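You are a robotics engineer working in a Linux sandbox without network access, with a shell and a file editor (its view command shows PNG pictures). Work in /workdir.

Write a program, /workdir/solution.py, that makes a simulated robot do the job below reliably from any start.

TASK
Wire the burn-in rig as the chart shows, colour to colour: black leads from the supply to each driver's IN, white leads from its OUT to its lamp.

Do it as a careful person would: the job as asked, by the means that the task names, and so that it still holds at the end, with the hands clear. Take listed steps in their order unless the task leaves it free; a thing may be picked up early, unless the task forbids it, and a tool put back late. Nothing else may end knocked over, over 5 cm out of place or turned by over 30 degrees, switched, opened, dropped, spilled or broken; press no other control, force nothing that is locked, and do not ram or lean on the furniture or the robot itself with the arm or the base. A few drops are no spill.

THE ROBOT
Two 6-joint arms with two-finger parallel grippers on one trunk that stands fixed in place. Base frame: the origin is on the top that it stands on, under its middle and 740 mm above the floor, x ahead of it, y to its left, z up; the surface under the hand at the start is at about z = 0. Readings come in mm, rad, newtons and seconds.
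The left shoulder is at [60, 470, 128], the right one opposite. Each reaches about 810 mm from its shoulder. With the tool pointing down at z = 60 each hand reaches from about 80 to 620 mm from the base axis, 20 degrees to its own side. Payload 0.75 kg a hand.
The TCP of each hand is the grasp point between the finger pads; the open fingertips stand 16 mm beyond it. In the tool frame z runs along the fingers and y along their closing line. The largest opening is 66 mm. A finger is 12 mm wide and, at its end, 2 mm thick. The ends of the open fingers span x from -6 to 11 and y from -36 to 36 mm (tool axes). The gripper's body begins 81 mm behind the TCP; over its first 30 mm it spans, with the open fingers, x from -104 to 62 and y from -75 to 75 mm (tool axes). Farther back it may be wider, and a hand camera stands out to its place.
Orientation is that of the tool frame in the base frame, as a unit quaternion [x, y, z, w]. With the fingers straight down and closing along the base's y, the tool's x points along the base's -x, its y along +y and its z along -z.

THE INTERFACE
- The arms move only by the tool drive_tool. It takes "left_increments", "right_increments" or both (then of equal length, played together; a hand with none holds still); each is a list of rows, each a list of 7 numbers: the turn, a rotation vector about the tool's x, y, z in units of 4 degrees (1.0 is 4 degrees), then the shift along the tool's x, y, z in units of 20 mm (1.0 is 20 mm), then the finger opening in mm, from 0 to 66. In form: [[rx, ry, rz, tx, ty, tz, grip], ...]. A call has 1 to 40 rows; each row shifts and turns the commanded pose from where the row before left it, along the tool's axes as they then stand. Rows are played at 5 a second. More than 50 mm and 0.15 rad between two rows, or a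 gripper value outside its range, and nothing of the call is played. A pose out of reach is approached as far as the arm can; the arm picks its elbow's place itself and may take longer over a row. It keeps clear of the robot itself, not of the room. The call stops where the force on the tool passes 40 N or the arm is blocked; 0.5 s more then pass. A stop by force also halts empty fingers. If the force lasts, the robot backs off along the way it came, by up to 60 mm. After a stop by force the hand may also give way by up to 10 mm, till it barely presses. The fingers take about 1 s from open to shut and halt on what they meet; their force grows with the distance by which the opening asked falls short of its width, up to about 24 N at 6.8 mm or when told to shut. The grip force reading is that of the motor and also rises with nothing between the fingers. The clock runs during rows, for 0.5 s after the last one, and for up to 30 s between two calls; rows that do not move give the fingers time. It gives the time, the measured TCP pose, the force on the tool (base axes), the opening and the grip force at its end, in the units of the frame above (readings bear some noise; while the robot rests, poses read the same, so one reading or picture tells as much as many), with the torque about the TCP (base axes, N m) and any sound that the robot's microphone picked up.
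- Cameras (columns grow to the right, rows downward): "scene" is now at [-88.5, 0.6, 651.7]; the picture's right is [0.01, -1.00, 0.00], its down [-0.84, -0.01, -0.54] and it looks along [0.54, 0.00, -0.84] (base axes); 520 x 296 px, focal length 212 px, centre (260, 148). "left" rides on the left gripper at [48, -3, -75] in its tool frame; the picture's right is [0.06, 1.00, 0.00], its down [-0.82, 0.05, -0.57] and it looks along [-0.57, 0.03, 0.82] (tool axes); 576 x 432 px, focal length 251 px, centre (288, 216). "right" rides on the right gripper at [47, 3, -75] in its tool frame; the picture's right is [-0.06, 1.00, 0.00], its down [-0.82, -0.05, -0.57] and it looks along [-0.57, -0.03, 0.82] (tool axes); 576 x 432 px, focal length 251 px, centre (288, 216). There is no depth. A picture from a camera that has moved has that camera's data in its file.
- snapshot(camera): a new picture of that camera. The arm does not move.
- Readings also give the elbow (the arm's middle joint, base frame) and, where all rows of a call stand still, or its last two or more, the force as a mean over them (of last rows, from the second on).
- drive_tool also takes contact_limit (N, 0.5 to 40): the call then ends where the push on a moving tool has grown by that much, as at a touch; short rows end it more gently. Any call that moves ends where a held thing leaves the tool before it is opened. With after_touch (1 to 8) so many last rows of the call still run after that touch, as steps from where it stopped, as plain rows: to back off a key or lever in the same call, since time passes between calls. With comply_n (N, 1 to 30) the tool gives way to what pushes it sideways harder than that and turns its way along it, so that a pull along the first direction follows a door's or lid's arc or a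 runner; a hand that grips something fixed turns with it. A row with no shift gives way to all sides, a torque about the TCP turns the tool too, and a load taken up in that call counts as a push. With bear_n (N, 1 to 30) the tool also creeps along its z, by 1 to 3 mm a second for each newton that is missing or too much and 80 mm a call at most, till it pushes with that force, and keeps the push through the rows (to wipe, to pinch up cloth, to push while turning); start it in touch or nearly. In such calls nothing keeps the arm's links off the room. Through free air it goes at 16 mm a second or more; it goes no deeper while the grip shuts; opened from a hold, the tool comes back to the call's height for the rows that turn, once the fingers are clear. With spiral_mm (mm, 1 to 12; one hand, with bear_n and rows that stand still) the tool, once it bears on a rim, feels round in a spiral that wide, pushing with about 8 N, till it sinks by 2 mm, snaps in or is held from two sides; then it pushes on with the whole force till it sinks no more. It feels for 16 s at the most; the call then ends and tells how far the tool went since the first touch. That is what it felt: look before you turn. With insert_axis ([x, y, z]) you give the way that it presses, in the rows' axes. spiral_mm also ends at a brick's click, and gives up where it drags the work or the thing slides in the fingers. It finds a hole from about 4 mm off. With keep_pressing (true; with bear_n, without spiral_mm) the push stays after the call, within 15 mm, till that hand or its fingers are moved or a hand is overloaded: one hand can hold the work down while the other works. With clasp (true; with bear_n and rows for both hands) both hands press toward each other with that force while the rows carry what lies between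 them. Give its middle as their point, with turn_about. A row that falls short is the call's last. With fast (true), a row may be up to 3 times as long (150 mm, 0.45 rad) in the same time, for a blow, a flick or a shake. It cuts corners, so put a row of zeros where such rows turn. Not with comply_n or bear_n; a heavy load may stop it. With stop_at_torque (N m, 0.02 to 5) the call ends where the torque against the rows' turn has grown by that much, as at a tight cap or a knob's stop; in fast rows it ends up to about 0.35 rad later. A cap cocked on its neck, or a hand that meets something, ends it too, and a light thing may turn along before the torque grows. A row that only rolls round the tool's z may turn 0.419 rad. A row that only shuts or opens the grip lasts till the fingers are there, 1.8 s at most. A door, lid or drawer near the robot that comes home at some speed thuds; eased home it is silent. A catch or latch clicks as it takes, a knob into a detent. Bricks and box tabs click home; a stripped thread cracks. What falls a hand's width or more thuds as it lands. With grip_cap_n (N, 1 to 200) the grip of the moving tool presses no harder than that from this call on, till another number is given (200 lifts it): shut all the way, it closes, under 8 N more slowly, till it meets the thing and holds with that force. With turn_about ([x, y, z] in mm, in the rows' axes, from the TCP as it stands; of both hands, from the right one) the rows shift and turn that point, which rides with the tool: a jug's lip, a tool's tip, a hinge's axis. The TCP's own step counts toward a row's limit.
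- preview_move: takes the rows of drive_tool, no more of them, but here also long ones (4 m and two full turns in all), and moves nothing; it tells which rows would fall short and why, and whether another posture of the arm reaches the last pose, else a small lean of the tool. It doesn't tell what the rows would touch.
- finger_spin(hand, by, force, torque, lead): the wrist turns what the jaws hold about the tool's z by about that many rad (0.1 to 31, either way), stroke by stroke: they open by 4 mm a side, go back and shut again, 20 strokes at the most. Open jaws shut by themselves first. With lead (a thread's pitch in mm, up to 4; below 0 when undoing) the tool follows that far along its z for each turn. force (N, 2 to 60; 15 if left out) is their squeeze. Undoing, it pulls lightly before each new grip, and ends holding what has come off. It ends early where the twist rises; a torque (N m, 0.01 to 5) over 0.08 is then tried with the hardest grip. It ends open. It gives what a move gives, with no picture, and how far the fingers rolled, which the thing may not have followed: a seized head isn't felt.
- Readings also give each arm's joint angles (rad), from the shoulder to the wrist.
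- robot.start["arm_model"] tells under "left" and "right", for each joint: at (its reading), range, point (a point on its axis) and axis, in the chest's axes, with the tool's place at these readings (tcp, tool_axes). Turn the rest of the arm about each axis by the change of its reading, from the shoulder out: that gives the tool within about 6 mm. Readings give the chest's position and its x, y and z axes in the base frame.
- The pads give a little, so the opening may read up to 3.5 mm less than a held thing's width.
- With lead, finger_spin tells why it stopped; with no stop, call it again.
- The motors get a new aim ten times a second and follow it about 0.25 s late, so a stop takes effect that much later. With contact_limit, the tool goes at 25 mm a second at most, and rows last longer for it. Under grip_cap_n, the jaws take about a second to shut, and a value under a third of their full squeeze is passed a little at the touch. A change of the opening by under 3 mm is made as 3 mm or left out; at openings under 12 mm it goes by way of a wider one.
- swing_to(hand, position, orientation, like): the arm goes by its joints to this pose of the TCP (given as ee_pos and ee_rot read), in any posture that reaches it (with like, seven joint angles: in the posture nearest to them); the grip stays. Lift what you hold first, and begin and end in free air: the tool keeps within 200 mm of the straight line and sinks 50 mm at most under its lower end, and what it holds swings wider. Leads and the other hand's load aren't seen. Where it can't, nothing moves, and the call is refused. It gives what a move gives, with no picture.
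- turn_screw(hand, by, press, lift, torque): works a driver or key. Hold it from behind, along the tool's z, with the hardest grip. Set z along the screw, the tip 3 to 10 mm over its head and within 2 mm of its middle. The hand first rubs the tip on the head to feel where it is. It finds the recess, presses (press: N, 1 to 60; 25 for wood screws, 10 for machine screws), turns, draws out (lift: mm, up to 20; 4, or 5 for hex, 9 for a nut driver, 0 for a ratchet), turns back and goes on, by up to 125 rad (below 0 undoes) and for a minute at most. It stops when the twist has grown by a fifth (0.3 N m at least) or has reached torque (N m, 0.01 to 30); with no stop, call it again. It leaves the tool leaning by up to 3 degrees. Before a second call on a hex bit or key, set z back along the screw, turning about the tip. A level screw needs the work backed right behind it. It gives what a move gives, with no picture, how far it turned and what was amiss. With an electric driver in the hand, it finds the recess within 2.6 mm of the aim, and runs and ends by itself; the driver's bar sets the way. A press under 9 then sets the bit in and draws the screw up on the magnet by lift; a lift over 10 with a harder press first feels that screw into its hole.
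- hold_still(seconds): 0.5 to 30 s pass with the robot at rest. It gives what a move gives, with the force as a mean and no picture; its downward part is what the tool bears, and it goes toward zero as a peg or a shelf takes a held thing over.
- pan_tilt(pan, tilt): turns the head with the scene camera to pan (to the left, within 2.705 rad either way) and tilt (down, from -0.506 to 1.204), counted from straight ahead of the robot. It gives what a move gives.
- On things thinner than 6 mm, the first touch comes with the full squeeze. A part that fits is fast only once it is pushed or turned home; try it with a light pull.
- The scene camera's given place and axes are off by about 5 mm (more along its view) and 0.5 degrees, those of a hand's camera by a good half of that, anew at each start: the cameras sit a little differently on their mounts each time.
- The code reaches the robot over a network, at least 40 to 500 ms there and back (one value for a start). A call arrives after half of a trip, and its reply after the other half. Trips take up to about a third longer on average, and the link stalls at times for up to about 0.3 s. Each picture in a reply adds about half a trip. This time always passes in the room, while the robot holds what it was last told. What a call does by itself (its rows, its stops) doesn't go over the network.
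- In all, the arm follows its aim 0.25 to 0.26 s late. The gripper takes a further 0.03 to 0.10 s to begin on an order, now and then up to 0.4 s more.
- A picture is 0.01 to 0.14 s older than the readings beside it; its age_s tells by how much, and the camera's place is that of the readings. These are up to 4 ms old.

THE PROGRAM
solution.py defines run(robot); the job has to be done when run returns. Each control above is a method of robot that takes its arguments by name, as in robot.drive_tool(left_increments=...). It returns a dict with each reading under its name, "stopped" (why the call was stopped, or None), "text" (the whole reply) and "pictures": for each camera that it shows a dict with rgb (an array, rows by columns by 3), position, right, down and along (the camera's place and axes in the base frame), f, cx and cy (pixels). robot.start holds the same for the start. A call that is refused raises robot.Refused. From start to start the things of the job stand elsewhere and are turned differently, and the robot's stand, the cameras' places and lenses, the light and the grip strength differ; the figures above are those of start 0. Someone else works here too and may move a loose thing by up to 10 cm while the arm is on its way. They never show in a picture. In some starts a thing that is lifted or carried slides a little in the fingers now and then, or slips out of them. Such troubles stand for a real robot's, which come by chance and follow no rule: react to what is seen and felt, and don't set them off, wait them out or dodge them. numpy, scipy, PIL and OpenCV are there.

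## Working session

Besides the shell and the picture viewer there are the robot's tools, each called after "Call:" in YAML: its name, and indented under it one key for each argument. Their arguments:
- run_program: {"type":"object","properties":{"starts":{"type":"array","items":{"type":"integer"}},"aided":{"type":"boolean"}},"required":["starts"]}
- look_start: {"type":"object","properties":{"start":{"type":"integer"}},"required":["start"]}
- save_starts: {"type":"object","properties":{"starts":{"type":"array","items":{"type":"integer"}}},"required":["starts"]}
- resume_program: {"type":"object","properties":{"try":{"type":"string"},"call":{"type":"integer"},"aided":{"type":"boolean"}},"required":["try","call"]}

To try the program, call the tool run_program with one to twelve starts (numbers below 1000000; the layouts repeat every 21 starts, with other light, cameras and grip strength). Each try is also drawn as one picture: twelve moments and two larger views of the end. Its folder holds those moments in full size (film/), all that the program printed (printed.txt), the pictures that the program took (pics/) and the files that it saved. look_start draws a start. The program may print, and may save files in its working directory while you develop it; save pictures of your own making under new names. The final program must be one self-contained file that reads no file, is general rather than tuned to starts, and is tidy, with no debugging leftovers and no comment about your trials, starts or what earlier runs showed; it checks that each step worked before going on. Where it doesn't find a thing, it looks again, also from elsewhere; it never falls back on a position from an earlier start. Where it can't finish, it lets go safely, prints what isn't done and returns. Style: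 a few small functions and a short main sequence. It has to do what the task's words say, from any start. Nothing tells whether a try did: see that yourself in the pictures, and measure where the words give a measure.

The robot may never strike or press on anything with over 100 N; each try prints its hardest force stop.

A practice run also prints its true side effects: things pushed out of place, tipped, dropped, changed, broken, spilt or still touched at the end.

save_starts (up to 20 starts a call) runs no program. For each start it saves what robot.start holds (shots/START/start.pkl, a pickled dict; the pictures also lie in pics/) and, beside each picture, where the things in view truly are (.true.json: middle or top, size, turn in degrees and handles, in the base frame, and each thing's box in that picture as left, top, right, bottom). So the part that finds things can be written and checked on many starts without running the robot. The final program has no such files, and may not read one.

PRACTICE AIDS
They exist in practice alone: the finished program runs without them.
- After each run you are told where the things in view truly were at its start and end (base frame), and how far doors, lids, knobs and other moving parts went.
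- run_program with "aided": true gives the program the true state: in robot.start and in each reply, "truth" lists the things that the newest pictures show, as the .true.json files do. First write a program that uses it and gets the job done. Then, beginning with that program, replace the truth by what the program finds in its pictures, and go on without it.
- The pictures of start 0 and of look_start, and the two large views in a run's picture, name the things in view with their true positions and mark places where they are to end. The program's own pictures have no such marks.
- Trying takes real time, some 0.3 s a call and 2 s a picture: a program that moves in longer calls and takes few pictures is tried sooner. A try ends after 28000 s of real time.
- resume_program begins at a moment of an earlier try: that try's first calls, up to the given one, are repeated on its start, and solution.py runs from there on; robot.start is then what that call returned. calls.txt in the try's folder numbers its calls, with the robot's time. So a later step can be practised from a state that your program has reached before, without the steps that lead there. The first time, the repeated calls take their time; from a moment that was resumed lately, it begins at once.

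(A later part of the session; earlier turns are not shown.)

View /workdir/dev/m0.png

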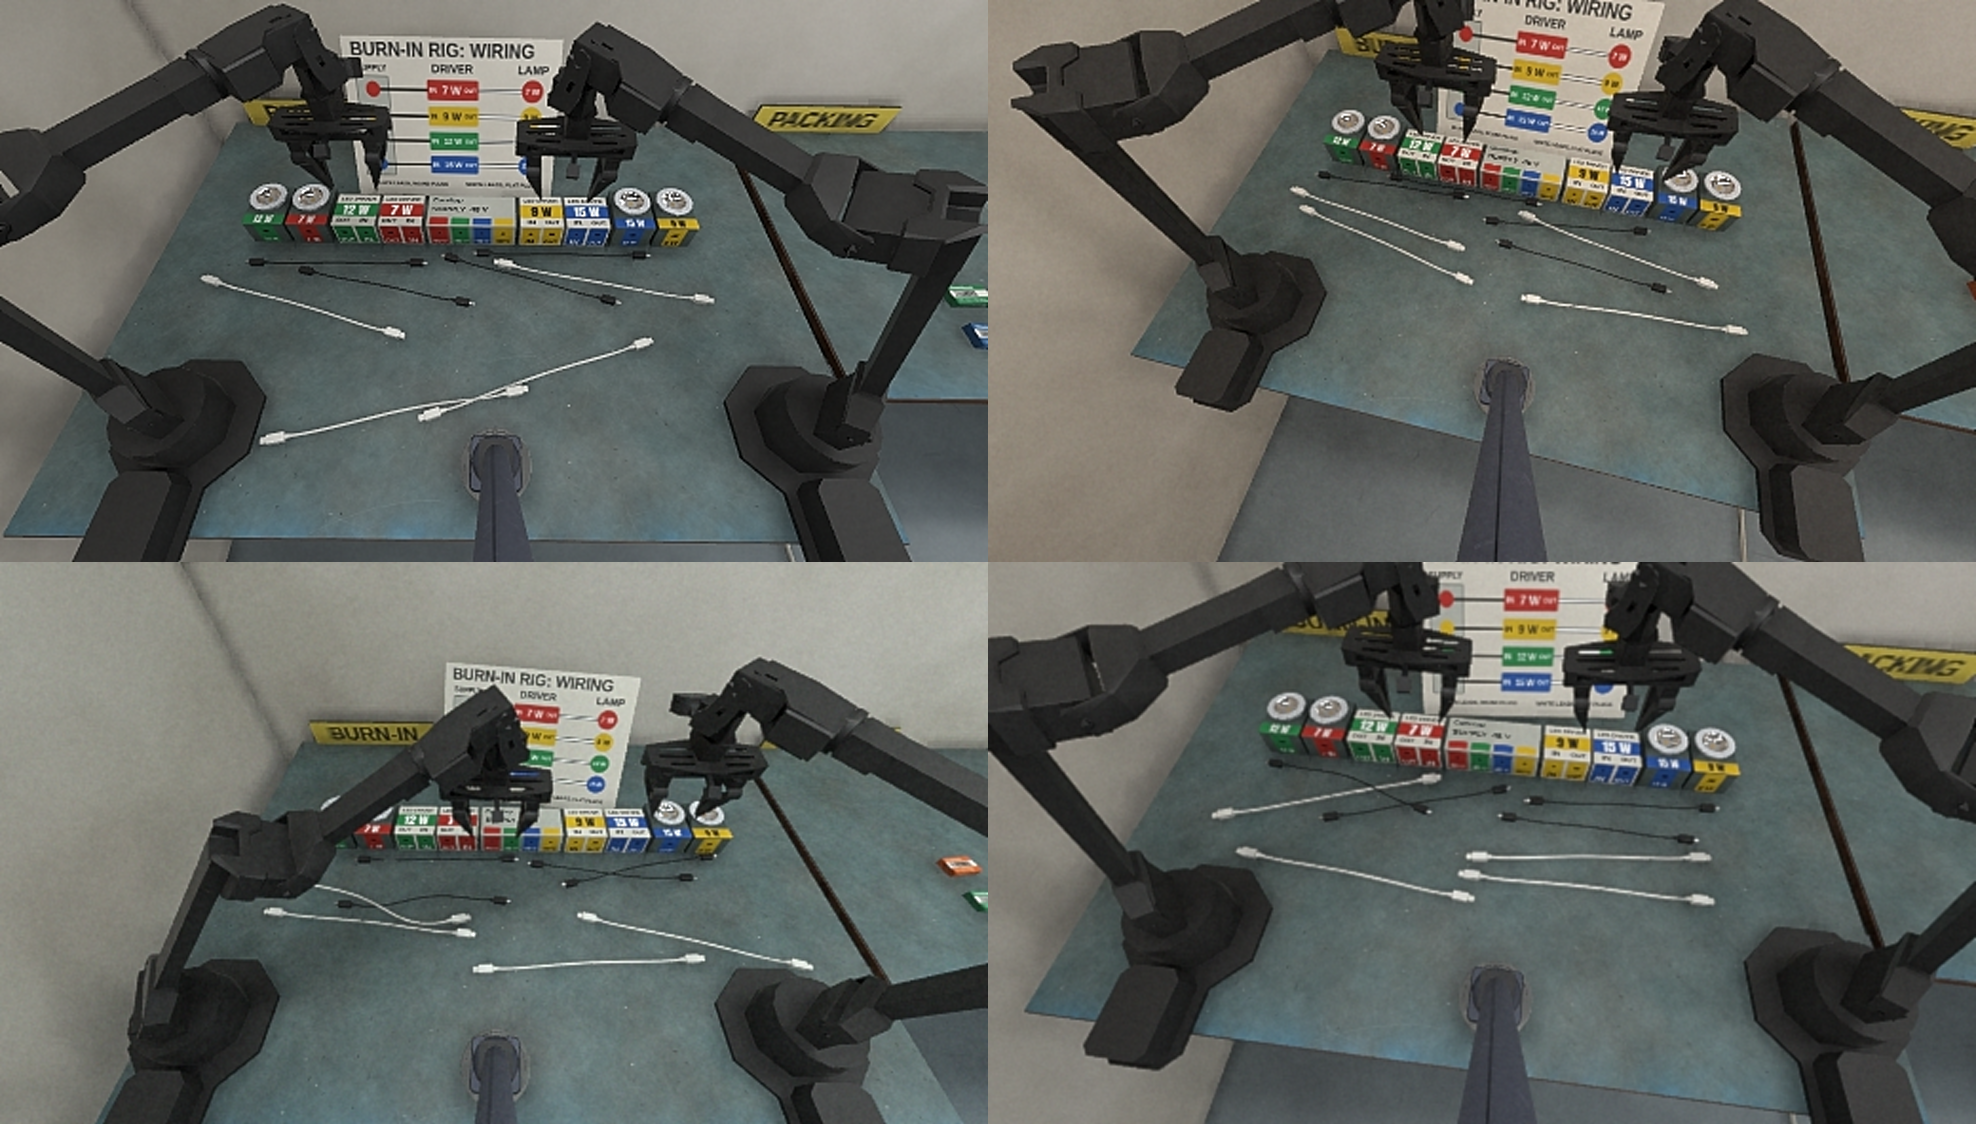

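View /workdir/dev/m1.png

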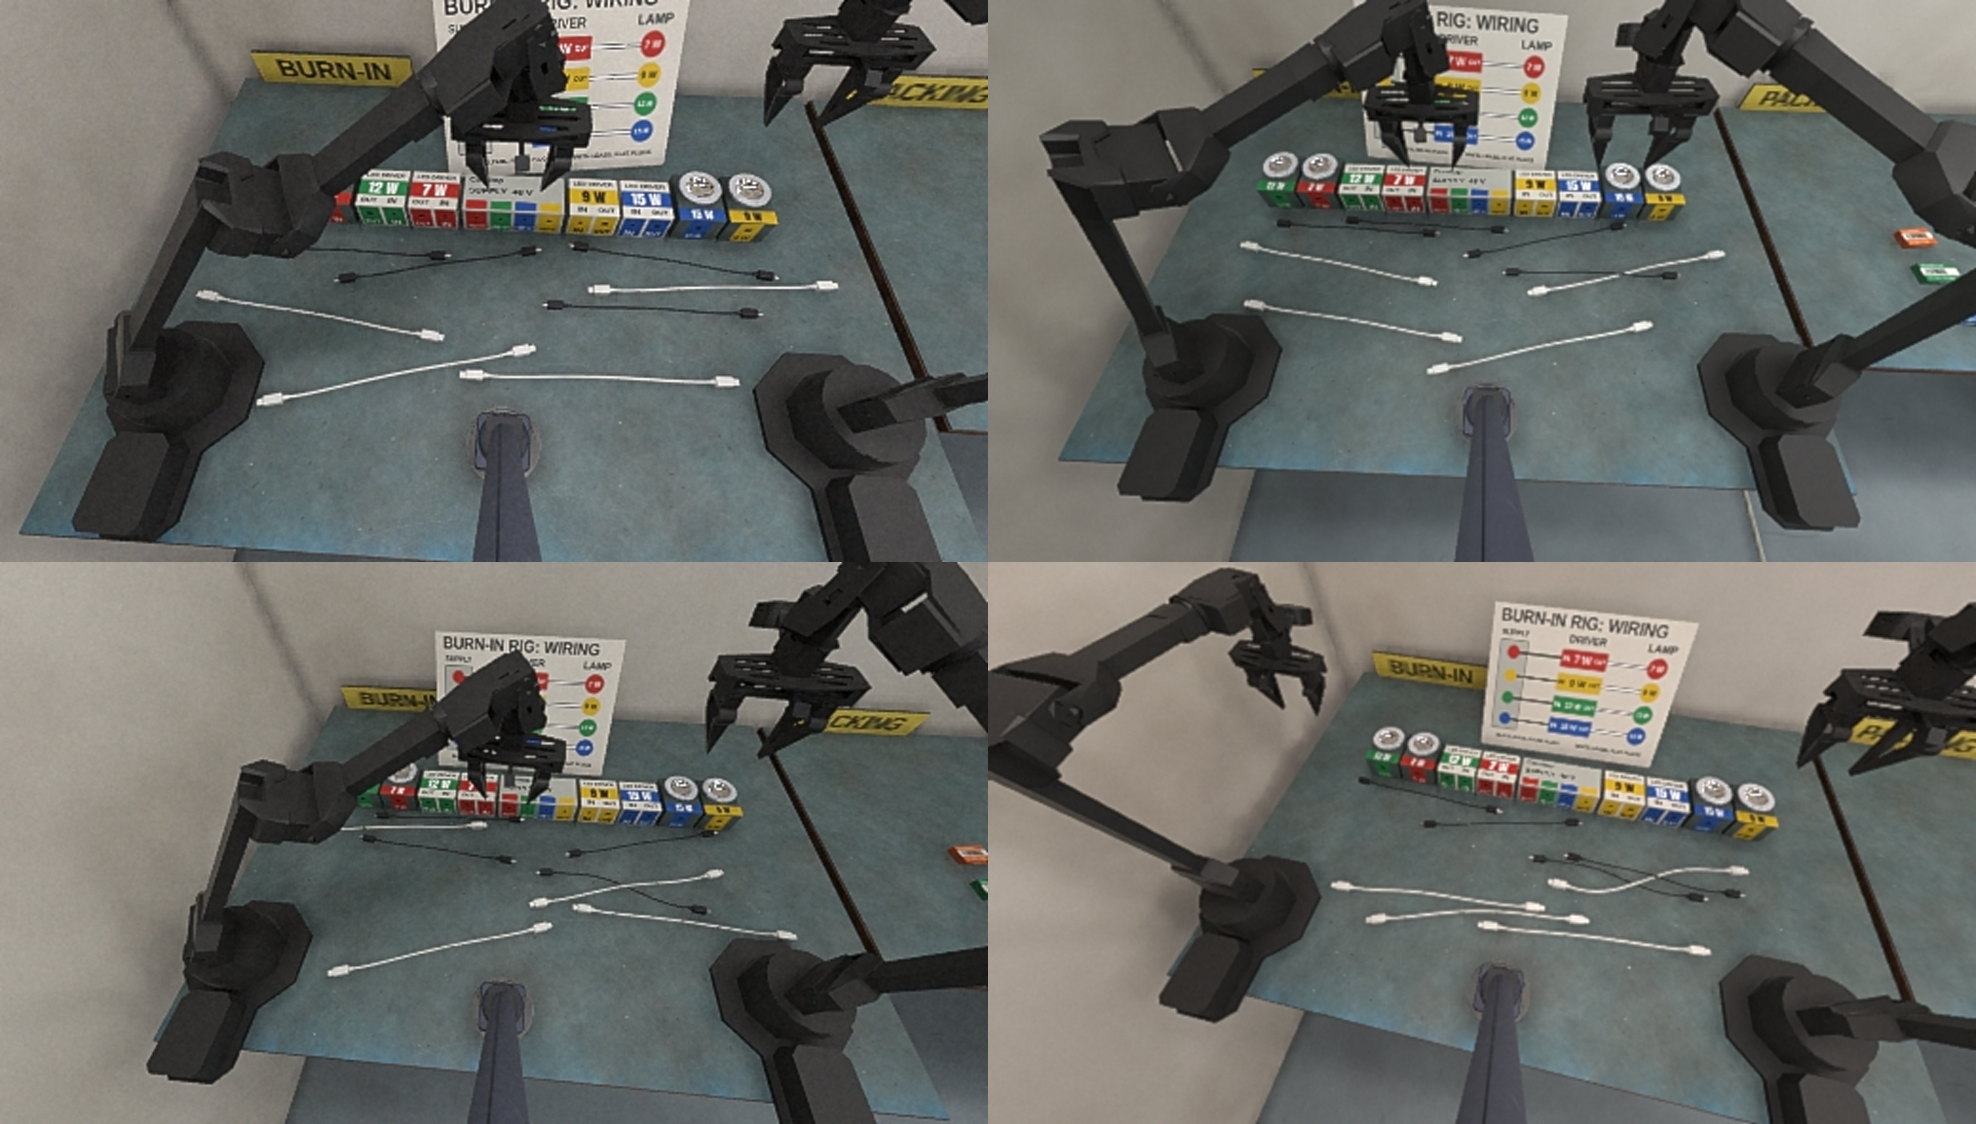

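View /workdir/dev/m2.png

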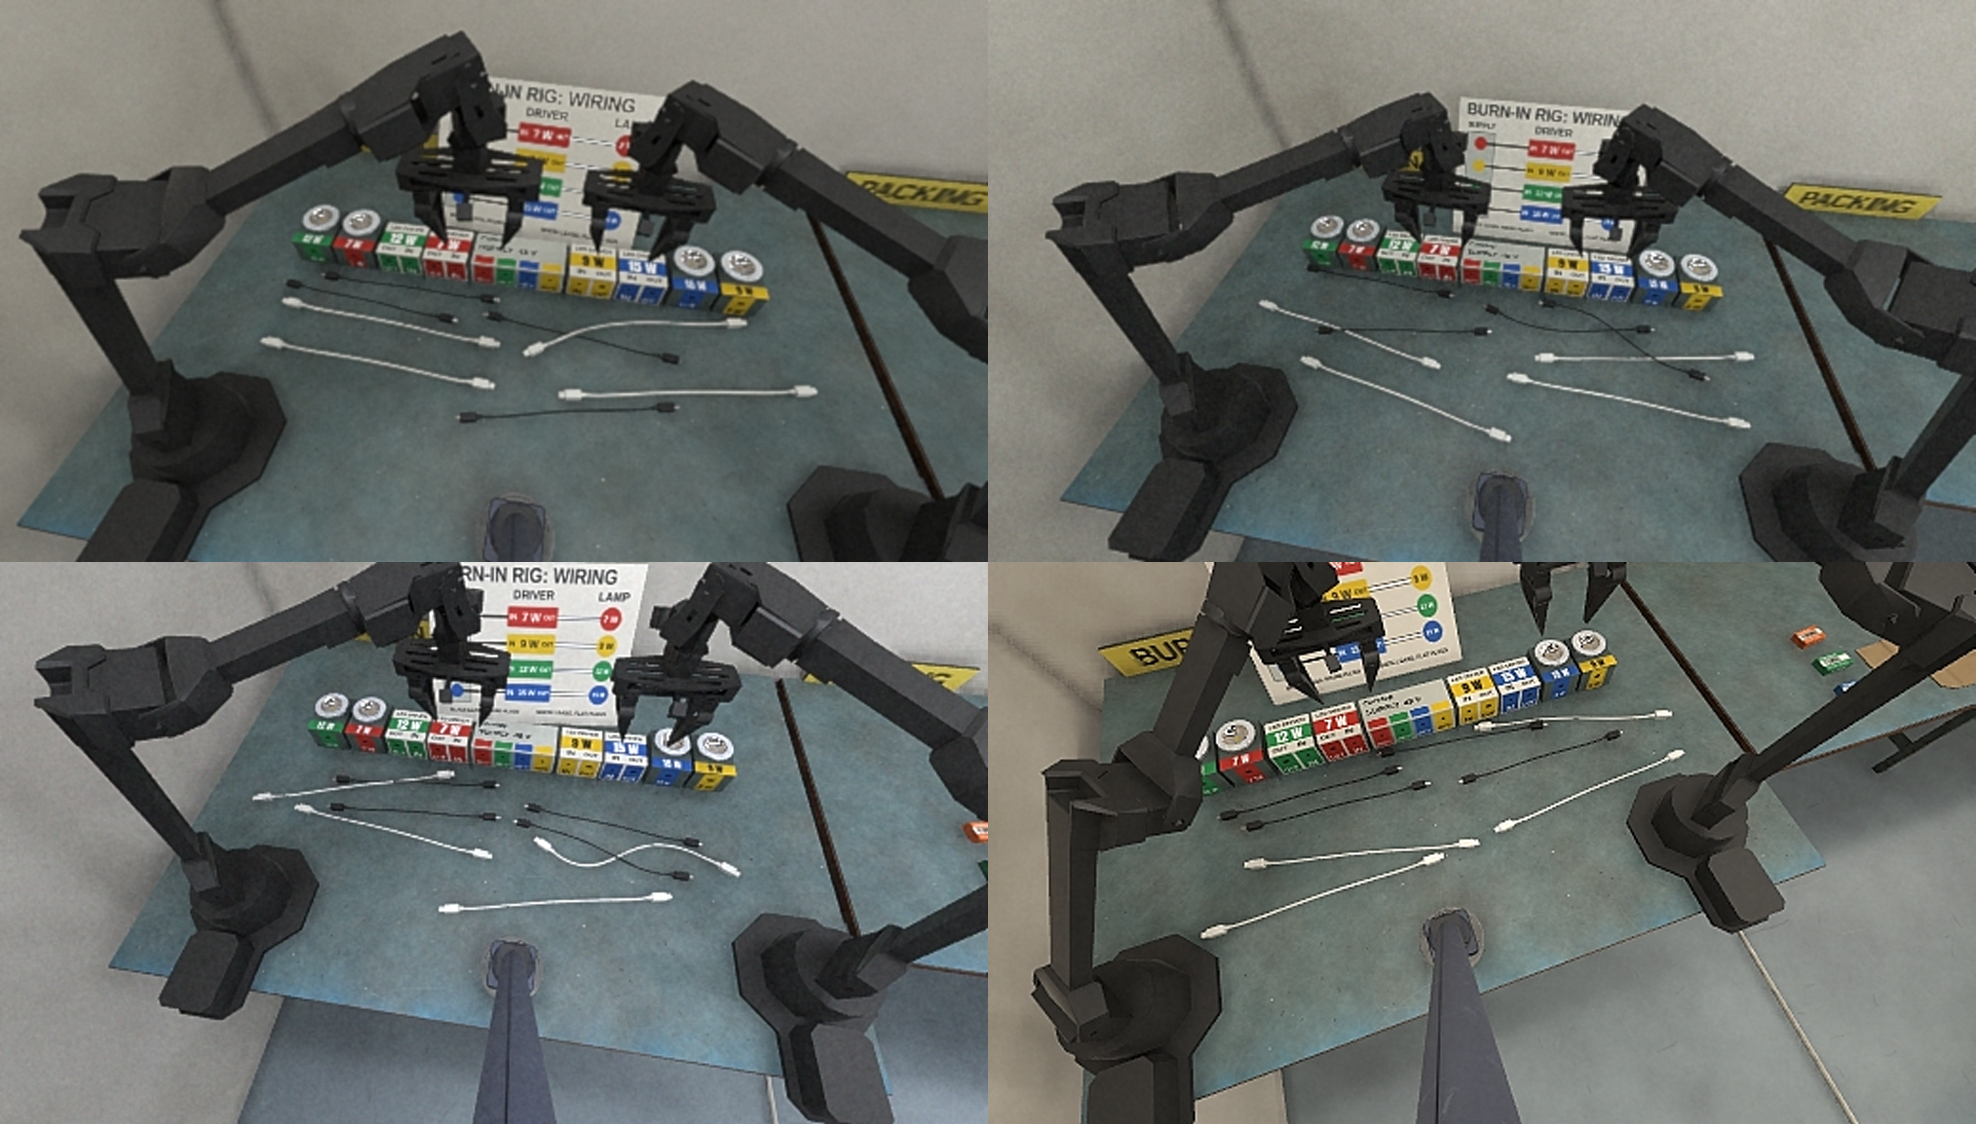

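View /workdir/dev/m3.png

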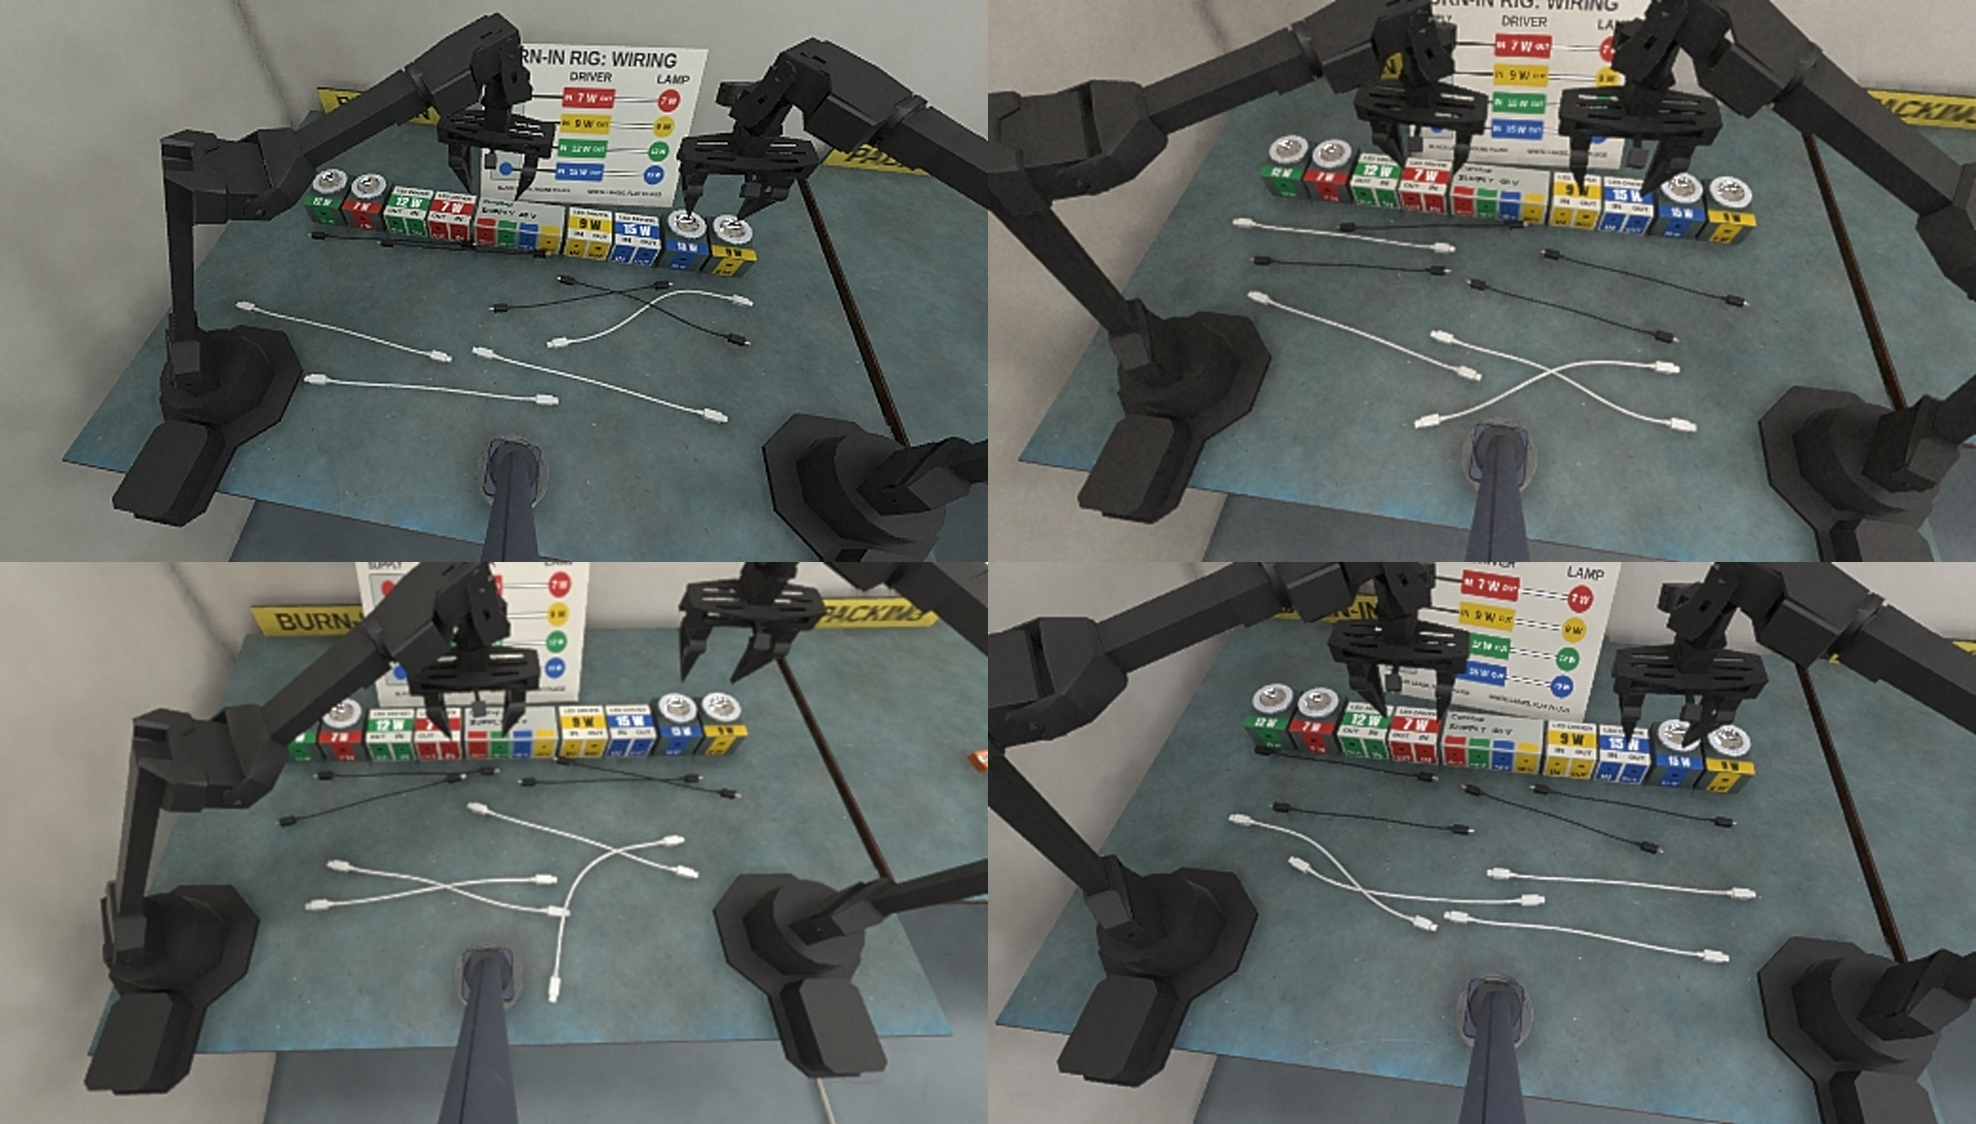

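View /workdir/dev/m4.png

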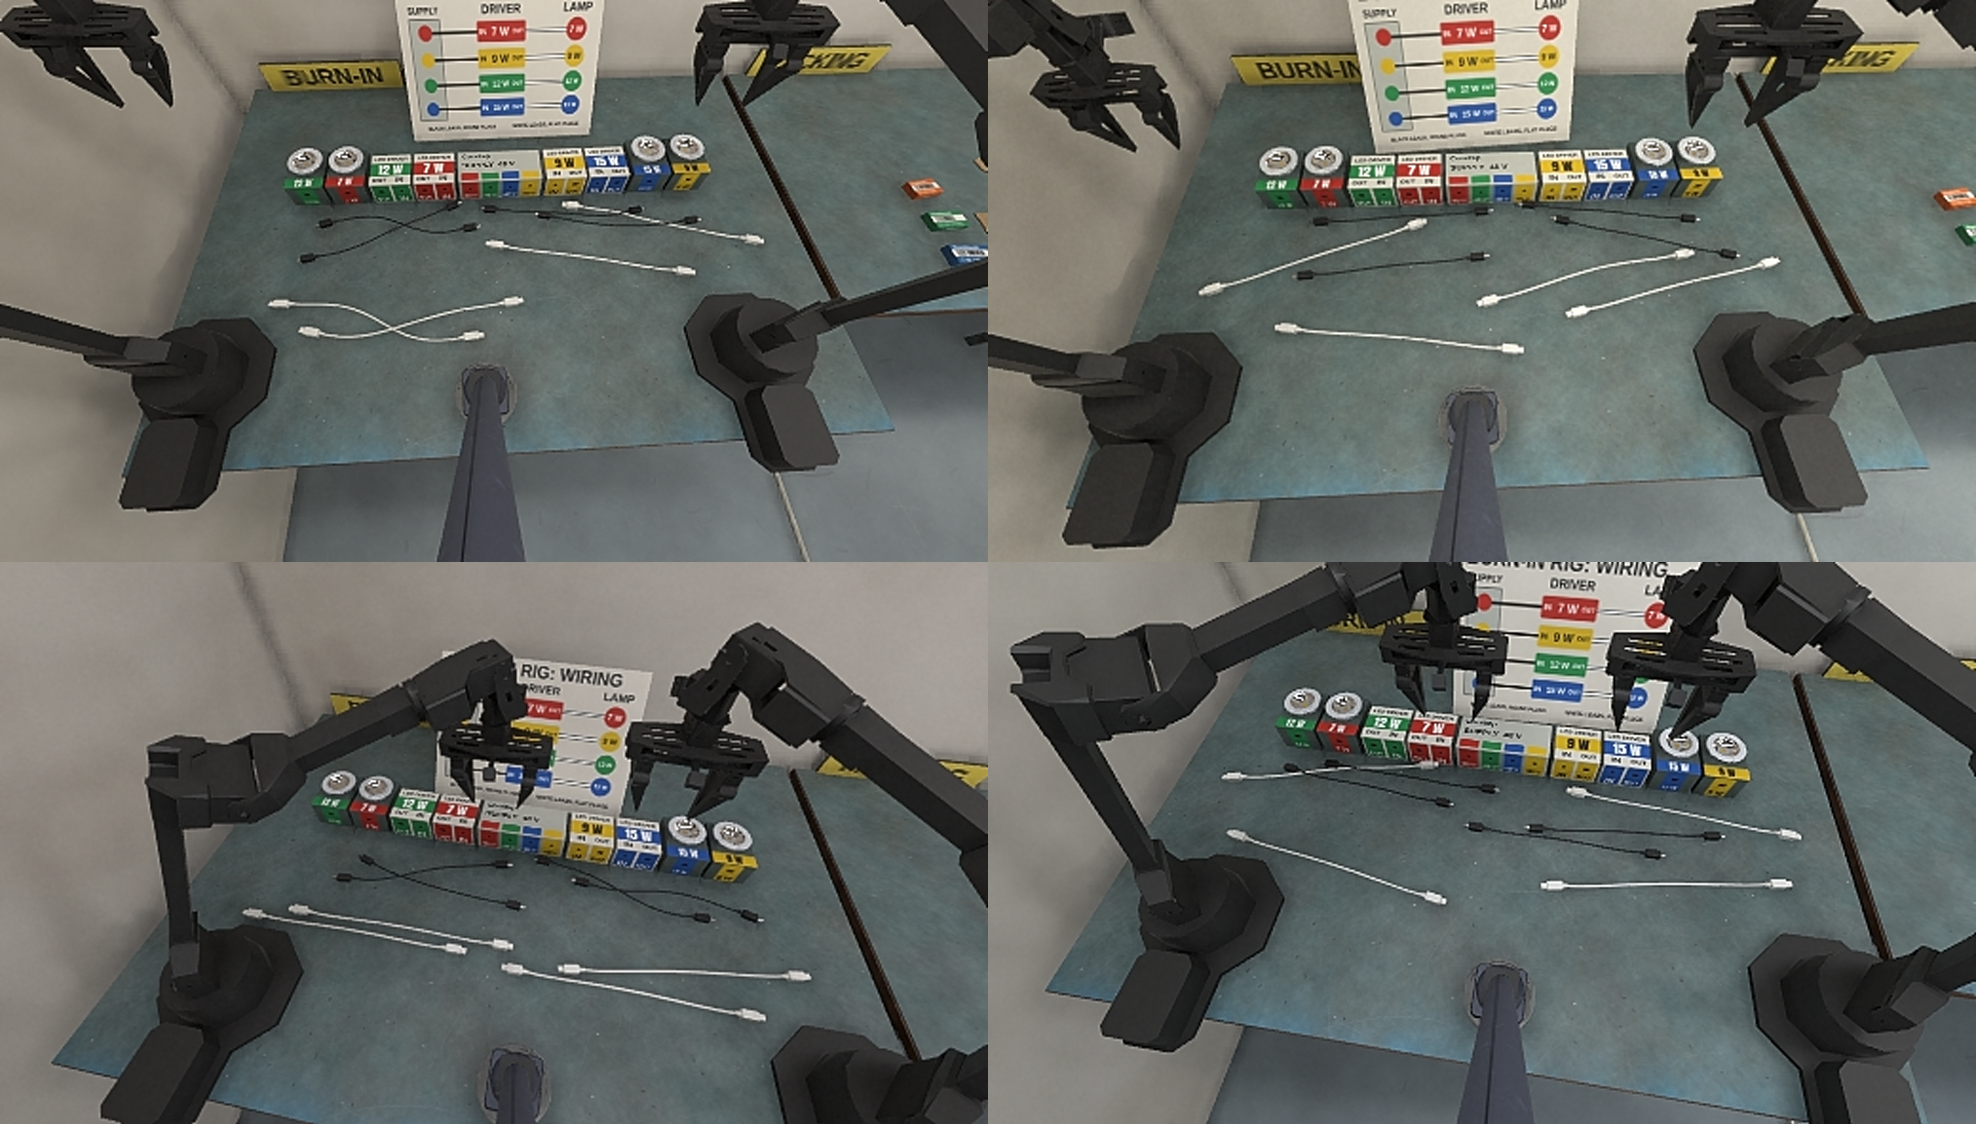

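```bash
cd /workdir; python3 -c "
import json,pickle,numpy as np
names=set()
for s in range(20):
    d=pickle.load(open(f'shots/{s}/start.pkl','rb'))
    T={}
    for c in ['scene','left','right']:
        for t in json.load(open(f'shots/{s}/pics/000_{c}.true.json'))['things']:
            names.add(t['name']); T[(t['name'],tuple(t.get('centre',[])))]=t
    print(s,len(T),[ (k[0][0],[int(v) for v in k[1]],t['yaw'],t['tilt']) for k,t in T.items() if 'plug' in k[0]][:3], [round(p['f']) for p in d['pictures'].values()], d['pictures']['scene']['position'], d['chest position'], d['arm_model']['left']['point'][0],d['arm_model']['right']['point'][0])
print(names)
"
```

```text
0 16 [('r', [366, 469, 6], 0.0, 90), ('r', [368, 156, 6], -180.0, 90), ('r', [381, 89, 6], -17.0, 90)] [212, 251, 251] [-8.850e+01  6.000e-01  6.517e+02] [-0.2, 0.1, 128.0] [60.0, 470.0, -48.0] [60.0, -470.0, -48.0]
1 16 [('r', [402, 328, 6], 0.0, 90), ('r', [402, 16, 6], -180.0, 90), ('r', [286, 52, 6], -6.0, 90)] [188, 251, 251] [-99.7  14.  642.5] [-0.1, 0.1, 128.1] [60.0, 470.0, -48.0] [60.0, -470.0, -48.0]
2 16 [('r', [279, 303, 6], -4.0, 90), ('r', [292, -6, 6], 175.0, 90), ('r', [335, -152, 6], 15.0, 90)] [197, 251, 251] [-82.2   1.3 659.4] [0.1, 0.1, 128.1] [60.0, 470.0, -48.0] [60.0, -470.0, -48.0]
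3 16 [('r', [282, 326, 6], 18.0, 90), ('r', [378, 28, 6], -162.0, 90), ('r', [360, -41, 6], 4.0, 90)] [222, 251, 251] [-92.2   8.  648.3] [0.0, -0.1, 128.0] [60.0, 470.0, -48.0] [60.0, -470.0, -48.0]
4 16 [('r', [255, 273, 6], 13.0, 90), ('r', [325, -31, 6], -167.0, 90), ('r', [224, -76, 6], 0.0, 90)] [232, 251, 251] [-93.2   4.2 647. ] [0.1, 0.2, 127.9] [60.0, 470.0, -48.0] [60.0, -470.0, -48.0]
5 16 [('r', [374, 443, 6], -2.0, 90), ('r', [362, 131, 6], 178.0, 90), ('r', [275, -43, 6], 3.0, 90)] [197, 251, 251] [-93.9   3.  646.2] [-0.1, 0.0, 128.1] [60.0, 470.0, -48.0] [60.0, -470.0, -48.0]
6 16 [('r', [396, 308, 6], 2.0, 90), ('r', [410, -4, 6], -178.0, 90), ('r', [275, -73, 6], 4.0, 90)] [185, 251, 251] [-87.4   5.9 653.2] [-0.0, -0.1, 128.0] [60.0, 470.0, -48.0] [60.0, -470.0, -48.0]
7 16 [('r', [395, 397, 6], -3.0, 90), ('r', [377, 85, 6], 177.0, 90), ('r', [293, -102, 6], -1.0, 90)] [185, 251, 251] [-91.6  15.  650. ] [-0.2, -0.1, 128.1] [60.0, 470.0, -48.0] [60.0, -470.0, -48.0]
8 16 [('r', [387, 410, 6], -1.0, 90), ('r', [381, 98, 6], 179.0, 90), ('r', [151, 91, 6], 12.0, 90)] [223, 251, 251] [-83.6  12.  658.6] [0.1, -0.0, 128.1] [60.0, 470.0, -48.0] [60.0, -470.0, -48.0]
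9 16 [('r', [405, 476, 6], -5.0, 90), ('r', [380, 165, 6], 175.0, 90), ('r', [388, -57, 6], -1.0, 90)] [199, 251, 251] [-83.3  11.8 659.2] [-0.1, -0.0, 128.1] [60.0, 470.0, -48.0] [60.0, -470.0, -48.0]
10 16 [('r', [268, 390, 6], 4.0, 90), ('r', [289, 78, 6], -176.0, 90), ('r', [284, 10, 6], -6.0, 90)] [196, 251, 251] [-95.3   9.6 645.6] [-0.1, -0.0, 128.0] [60.0, 470.0, -48.0] [60.0, -470.0, -48.0]
11 16 [('r', [359, 328, 6], -1.0, 90), ('r', [356, 15, 6], 179.0, 90), ('r', [287, -122, 6], 0.0, 90)] [201, 251, 251] [-103.2  -19.6  641. ] [0.2, 0.1, 128.0] [60.0, 470.0, -48.0] [60.0, -470.0, -48.0]
12 16 [('r', [388, 313, 6], 4.0, 90), ('r', [412, 1, 6], -176.0, 90), ('r', [274, 59, 6], 15.0, 90)] [210, 251, 251] [-88.4  12.1 652.9] [0.1, 0.1, 128.0] [60.0, 470.0, -48.0] [60.0, -470.0, -48.0]
13 16 [('r', [271, 450, 6], 4.0, 90), ('r', [292, 138, 6], -176.0, 90), ('r', [273, 66, 6], -10.0, 90)] [231, 251, 251] [-91.9   9.3 648.8] [-0.2, 0.0, 127.9] [60.0, 470.0, -48.0] [60.0, -470.0, -48.0]
14 16 [('r', [383, 307, 6], 1.0, 90), ('r', [387, -5, 6], -179.0, 90), ('r', [359, -81, 6], 0.0, 90)] [216, 251, 251] [-96.   -1.4 644.3] [-0.1, -0.0, 128.0] [60.0, 470.0, -48.0] [60.0, -470.0, -48.0]
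15 16 [('r', [292, 397, 6], -1.0, 90), ('r', [285, 84, 6], 179.0, 90), ('r', [368, 75, 6], -15.0, 90)] [233, 251, 251] [-93.2   8.4 647.4] [-0.1, 0.0, 128.2] [60.0, 470.0, -48.0] [60.0, -470.0, -48.0]
16 16 [('r', [284, 343, 6], 11.0, 90), ('r', [400, 54, 6], -157.0, 90), ('r', [386, -25, 6], -5.0, 90)] [192, 251, 251] [-96.2  -4.  644.3] [-0.2, 0.1, 128.0] [60.0, 470.0, -48.0] [60.0, -470.0, -48.0]
17 16 [('r', [266, 293, 6], 5.0, 90), ('r', [293, -18, 6], -175.0, 90), ('r', [369, -185, 6], -16.0, 90)] [214, 251, 251] [-93.9  -3.6 646.3] [-0.1, -0.1, 128.0] [60.0, 470.0, -48.0] [60.0, -470.0, -48.0]
18 16 [('r', [290, 377, 6], 7.0, 90), ('r', [377, 79, 6], -169.0, 90), ('r', [364, -81, 6], -8.0, 88)] [209, 251, 251] [-83.9  13.2 658.5] [0.1, -0.1, 127.9] [60.0, 470.0, -48.0] [60.0, -470.0, -48.0]
19 16 [('r', [383, 380, 8], -2.0, 87), ('r', [371, 68, 6], 179.0, 90), ('r', [284, 78, 6], -2.0, 90)] [218, 251, 251] [-93.6   9.7 647.1] [-0.1, -0.0, 128.0] [60.0, 470.0, -48.0] [60.0, -470.0, -48.0]
{'round plug', 'black lead', 'white lead', 'flat plug'}
```

```bash
cd /workdir; cat > solution.py <<'E'
import numpy as np, time, pickle, os, sys
from scipy.spatial.transform import Rotation as Rot
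def pose(r,h): return np.array(r[h+'_ee_pos']), Rot.from_quat(r[h+'_ee_rot']).as_matrix()
def down(yaw=0,pitch=0):
    return Rot.from_euler('z',yaw,degrees=True).as_matrix()@Rot.from_euler('y',-pitch,degrees=True).as_matrix()@np.diag([-1.,1,-1])
def rows(p0,R0,p1,R1,grip,step=40,ast=0.13):
    rv=Rot.from_matrix(R0.T@R1).as_rotvec()
    n=int(max(1,np.ceil(np.linalg.norm(p1-p0)/step),np.ceil(np.linalg.norm(rv)/ast)))
    out=[];R=R0
    for i in range(n):
        t=R.T@(p1-p0)/n
        out.append([*(np.degrees(rv/n)/4),*(t/20),grip]); R=R@Rot.from_rotvec(rv/n).as_matrix()
    return [[float(v) for v in r] for r in out]
def run(robot):
    print(os.getcwd(), os.listdir('.'), os.path.exists('/workdir/dev'), [a for a in dir(robot) if a[0]!='_'])
    r=robot.start
    print(r.get('truth'))
    log=[]
    cmd={h:pose(r,h) for h in('left','right')}
    def go(h,p,R,grip=66,**k):
        t=time.time()
        r=robot.drive_tool(**{h+'_increments':rows(*cmd[h],np.array(p,float),R,grip)},**k)
        cmd[h]=(np.array(p,float),R)
        q,Q=pose(r,h)
        print('go',h,p,'err',np.round(q-p,1),np.round(np.degrees(Rot.from_matrix(Q@R.T).as_rotvec()),2),r[h+'_wrist_force'],r['stopped'],'t',r['time'],'real',round(time.time()-t,1),list(r.get('pictures',{})))
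        return r
    def snap(c):
        t=time.time()
        r=robot.snapshot(camera=c); log.append(r)
        print('snap',c,'t',r['time'],'real',round(time.time()-t,1))
        return r
    r=go('right',[250,-420,300],down()); print(r['text'])
    r=go('left',[250,420,300],down())
    r=robot.pan_tilt(pan=0,tilt=1.0); print(r['text'])
    r=snap('scene'); print(r['text']); print(r.get('truth'))
    for y in (480,360,240,120,0):
        go('left',[330,y,110],down(0,0)); snap('left')
    go('left',[370,80,50],down(0,0)); snap('left')
    go('left',[370,200,50],down(0,0)); snap('left')
    go('left',[370,200,50],down(0,30)); snap('left')
    go('left',[370,200,50],down(0,0)); 
    for i in range(4): go('left',[370,200,50],down(0,0))
    for i in range(1,6): go('left',[370,200+i,50],down(0,0))
    for i in range(1,6): go('left',[370,205,50-i],down(0,0))
    for i in range(1,6): go('left',[370+i,205,45],down(0,0))
    go('left',[250,420,300],down())
    for y in (-360,-240,-120,0):
        go('right',[330,y,110],down(0,0)); snap('right')
    pickle.dump(log,open('log.pkl','wb'))
E
```

```text
(no output)
```

Call:
run_program:
  starts: [0]
  aided: true

```text
start 0: the program crashed; ended at 6 s after 4 calls; force stops 0; side effects: none; picture: runs/003_start0/film.png
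truly, at the start (base frame, mm): black lead middle [369.0, 313.0, 3.0]; round plug middle [366.0, 469.0, 6.0], turned 0.0 degrees; round plug middle [368.0, 156.0, 6.0], turned -180.0 degrees; black lead middle [337.0, -60.0, 3.0]; round plug middle [381.0, 89.0, 6.0], turned -17.0 degrees; round plug middle [289.0, -209.0, 6.0], turned 163.0 degrees; black lead middle [315.0, 214.0, 3.0]; round plug middle [347.0, 367.0, 6.0], turned -12.0 degrees; round plug middle [281.0, 61.0, 6.0], turned 168.0 degrees; black lead middle [395.0, -129.0, 3.0]; round plug middle [394.0, 27.0, 6.0], turned 0.0 degrees; round plug middle [393.0, -285.0, 6.0], turned 180.0 degrees; white lead middle [80.0, 152.0, 3.0]; flat plug middle [39.0, 333.0, 6.0], turned 12.0 degrees; flat plug middle [115.0, -31.0, 6.0], turned -167.0 degrees; white lead middle [142.0, -76.0, 4.0]
truly, at the end (base frame, mm): black lead middle [369.0, 313.0, 3.0]; round plug middle [366.0, 469.0, 6.0], turned 0.0 degrees; round plug middle [368.0, 156.0, 6.0], turned -180.0 degrees; black lead middle [337.0, -60.0, 3.0]; round plug middle [381.0, 89.0, 6.0], turned -17.0 degrees; round plug middle [289.0, -209.0, 6.0], turned 163.0 degrees; black lead middle [315.0, 214.0, 3.0]; round plug middle [347.0, 367.0, 6.0], turned -12.0 degrees; round plug middle [281.0, 61.0, 6.0], turned 168.0 degrees; black lead middle [395.0, -129.0, 3.0]; round plug middle [394.0, 27.0, 6.0], turned 0.0 degrees; round plug middle [393.0, -285.0, 6.0], turned 180.0 degrees; white lead middle [80.0, 152.0, 3.0]; flat plug middle [39.0, 333.0, 6.0], turned 12.0 degrees; flat plug middle [115.0, -31.0, 6.0], turned -167.0 degrees; white lead middle [142.0, -76.0, 4.0]
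1.0, 6.0], 'size': [14.0, 12.0, 44.0], 'yaw': -167.0, 'tilt': 90, 'foot_top_z': [0.0, 12.0]}, {'name': 'white lead', 'centre': [142.0, -76.0, 4.0], 'corners': [[194.0, -232.0, 6.0], [84.0, 79.0, 7.0], [84.0, 79.0, 7.0], [194.0, -232.0, 6.0]], 'top_z': 7.0}]
go right [250, -420, 300] err [1.6 0.2 0.6] [0.57 0.23 0.  ] [5.6, 1.6, 4.6] None t 2.6 real 0.7 []
time: 2.6
left_ee_pos: [359.4, 214.7, 234.0]
left_ee_rot: [0.0, 1.0, 0.003, -0.003]
left_wrist_force: [2.0, -1.8, 1.5]
left_ft_torque: [0.1, 0.1, -0.04]
left_finger_gap: 65.9
left_finger_force: 0.0
left_joint angles: [0.705, 0.122, 0.0, 1.398, 0.002, 1.632, 0.705]
left_elbow: [133.1, 407.9, 418.9]
right_ee_pos: [251.6, -419.8, 300.6]
right_ee_rot: [0.0, 1.0, 0.005, -0.002]
right_wrist_force: [5.6, 1.6, 4.6]
right_ft_torque: [-0.03, -0.07, -0.02]
right_finger_gap: 65.9
right_finger_force: 0.1
right_joint angles: [0.246, -0.497, 0.0, 1.798, 0.01, 1.843, 0.248]
right_elbow: [-27.9, -492.1, 420.0]
right joints allow a turn about the tool's z of: [2.793, -3.316]
chest position: [-0.2, 0.1, 128.0]
chest axes: [[1.0, 0.0, 0.0], [0.0, 1.0, 0.0], [0.0, 0.0, 1.0]]
head pan, tilt: [0.009, 1.0]
go left [250, 420, 300] err [ 3.9  0.  -0.1] [-0.57  0.    0.  ] [5.3, -2.1, 4.2] None t 4.7 real 0.5 []
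time: 5.9
left_ee_pos: [253.5, 421.1, 299.4]
left_ee_rot: [-0.001, 1.0, -0.005, -0.001]
left_wrist_force: [5.8, -2.2, 4.2]
left_ft_torque: [0.02, -0.28, 0.01]
left_finger_gap: 65.9
left_finger_force: 0.1
left_joint angles: [0.237, -0.496, 0.0, 1.799, 0.012, 1.836, 0.241]
left_elbow: [-27.9, 490.9, 420.0]
right_ee_pos: [250.8, -419.7, 300.1]
right_ee_rot: [-0.001, 1.0, 0.006, -0.002]
right_wrist_force: [5.2, 1.5, 2.8]
right_ft_torque: [-0.07, 0.04, -0.05]
right_finger_gap: 65.9
right_finger_force: 0.1
right_joint angles: [0.246, -0.501, 0.0, 1.801, 0.014, 1.843, 0.246]
right_elbow: [-29.0, -492.1, 420.2]
chest position: [-0.2, 0.1, 128.0]
chest axes: [[1.0, 0.0, 0.0], [0.0, 1.0, 0.0], [0.0, 0.0, 1.0]]
head pan, tilt: [0.002, 1.0]
Traceback (most recent call last):
  File "solution.py", line 35, in run
    r=snap('scene'); print(r['text']); print(r.get('truth'))
  File "solution.py", line 30, in snap
    print('snap',c,'t',r['time'],'real',round(time.time()-t,1))
                       ~^^^^^^^^
KeyError: 'time'
```

```bash
cd /workdir; head -c 600 runs/003_start0/printed.txt; ls runs/003_start0 runs/003_start0/*/; cat runs/003_start0/calls.txt | cut -c1-300; sed -i "s/print('snap',c,'t',r\['time'\],/print('snap',c,list(r),/; s/print(r.get('truth'))/pass/; s/; print(r\['text'\])//" solution.py
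```

```text
/workdir/runs/003_start0 ['.link', 'solution.py', 'printed.txt', 'pics'] True ['Refused', 'start']
[{'name': 'black lead', 'centre': [369.0, 313.0, 3.0], 'corners': [[368.0, 178.0, 6.0], [366.0, 447.0, 6.0], [366.0, 447.0, 6.0], [368.0, 178.0, 6.0]], 'top_z': 6.0}, {'name': 'round plug', 'centre': [366.0, 469.0, 6.0], 'size': [14.0, 12.0, 45.0], 'yaw': 0.0, 'tilt': 90, 'foot_top_z': [0.0, 12.0]}, {'name': 'round plug', 'centre': [368.0, 156.0, 6.0], 'size': [14.0, 12.0, 45.0], 'yaw': -180.0, 'tilt': 90, 'foot_top_z': [0.0, 12.0]}, {'name': 'black lead', 'centre': [337.0, -60.0, 3.0], 'corners'runs/003_start0:
calls.txt
film
film.png
pics
printed.txt
solution.py

runs/003_start0/film/:
00_0s.png
01_0s.png
02_6s.png
03_6s.png
04_6s.png
05_6s.png
06_6s.png
07_6s.png
08_6s.png
09_6s.png
10_6s.png
11_6s.png

runs/003_start0/pics/:
000_left.json
000_left.png
000_right.json
000_right.png
000_scene.json
000_scene.png
005_scene.json
005_scene.png
1 2.6 s drive_tool
2 4.7 s drive_tool
3 5.9 s pan_tilt
4 6.1 s snapshot
```

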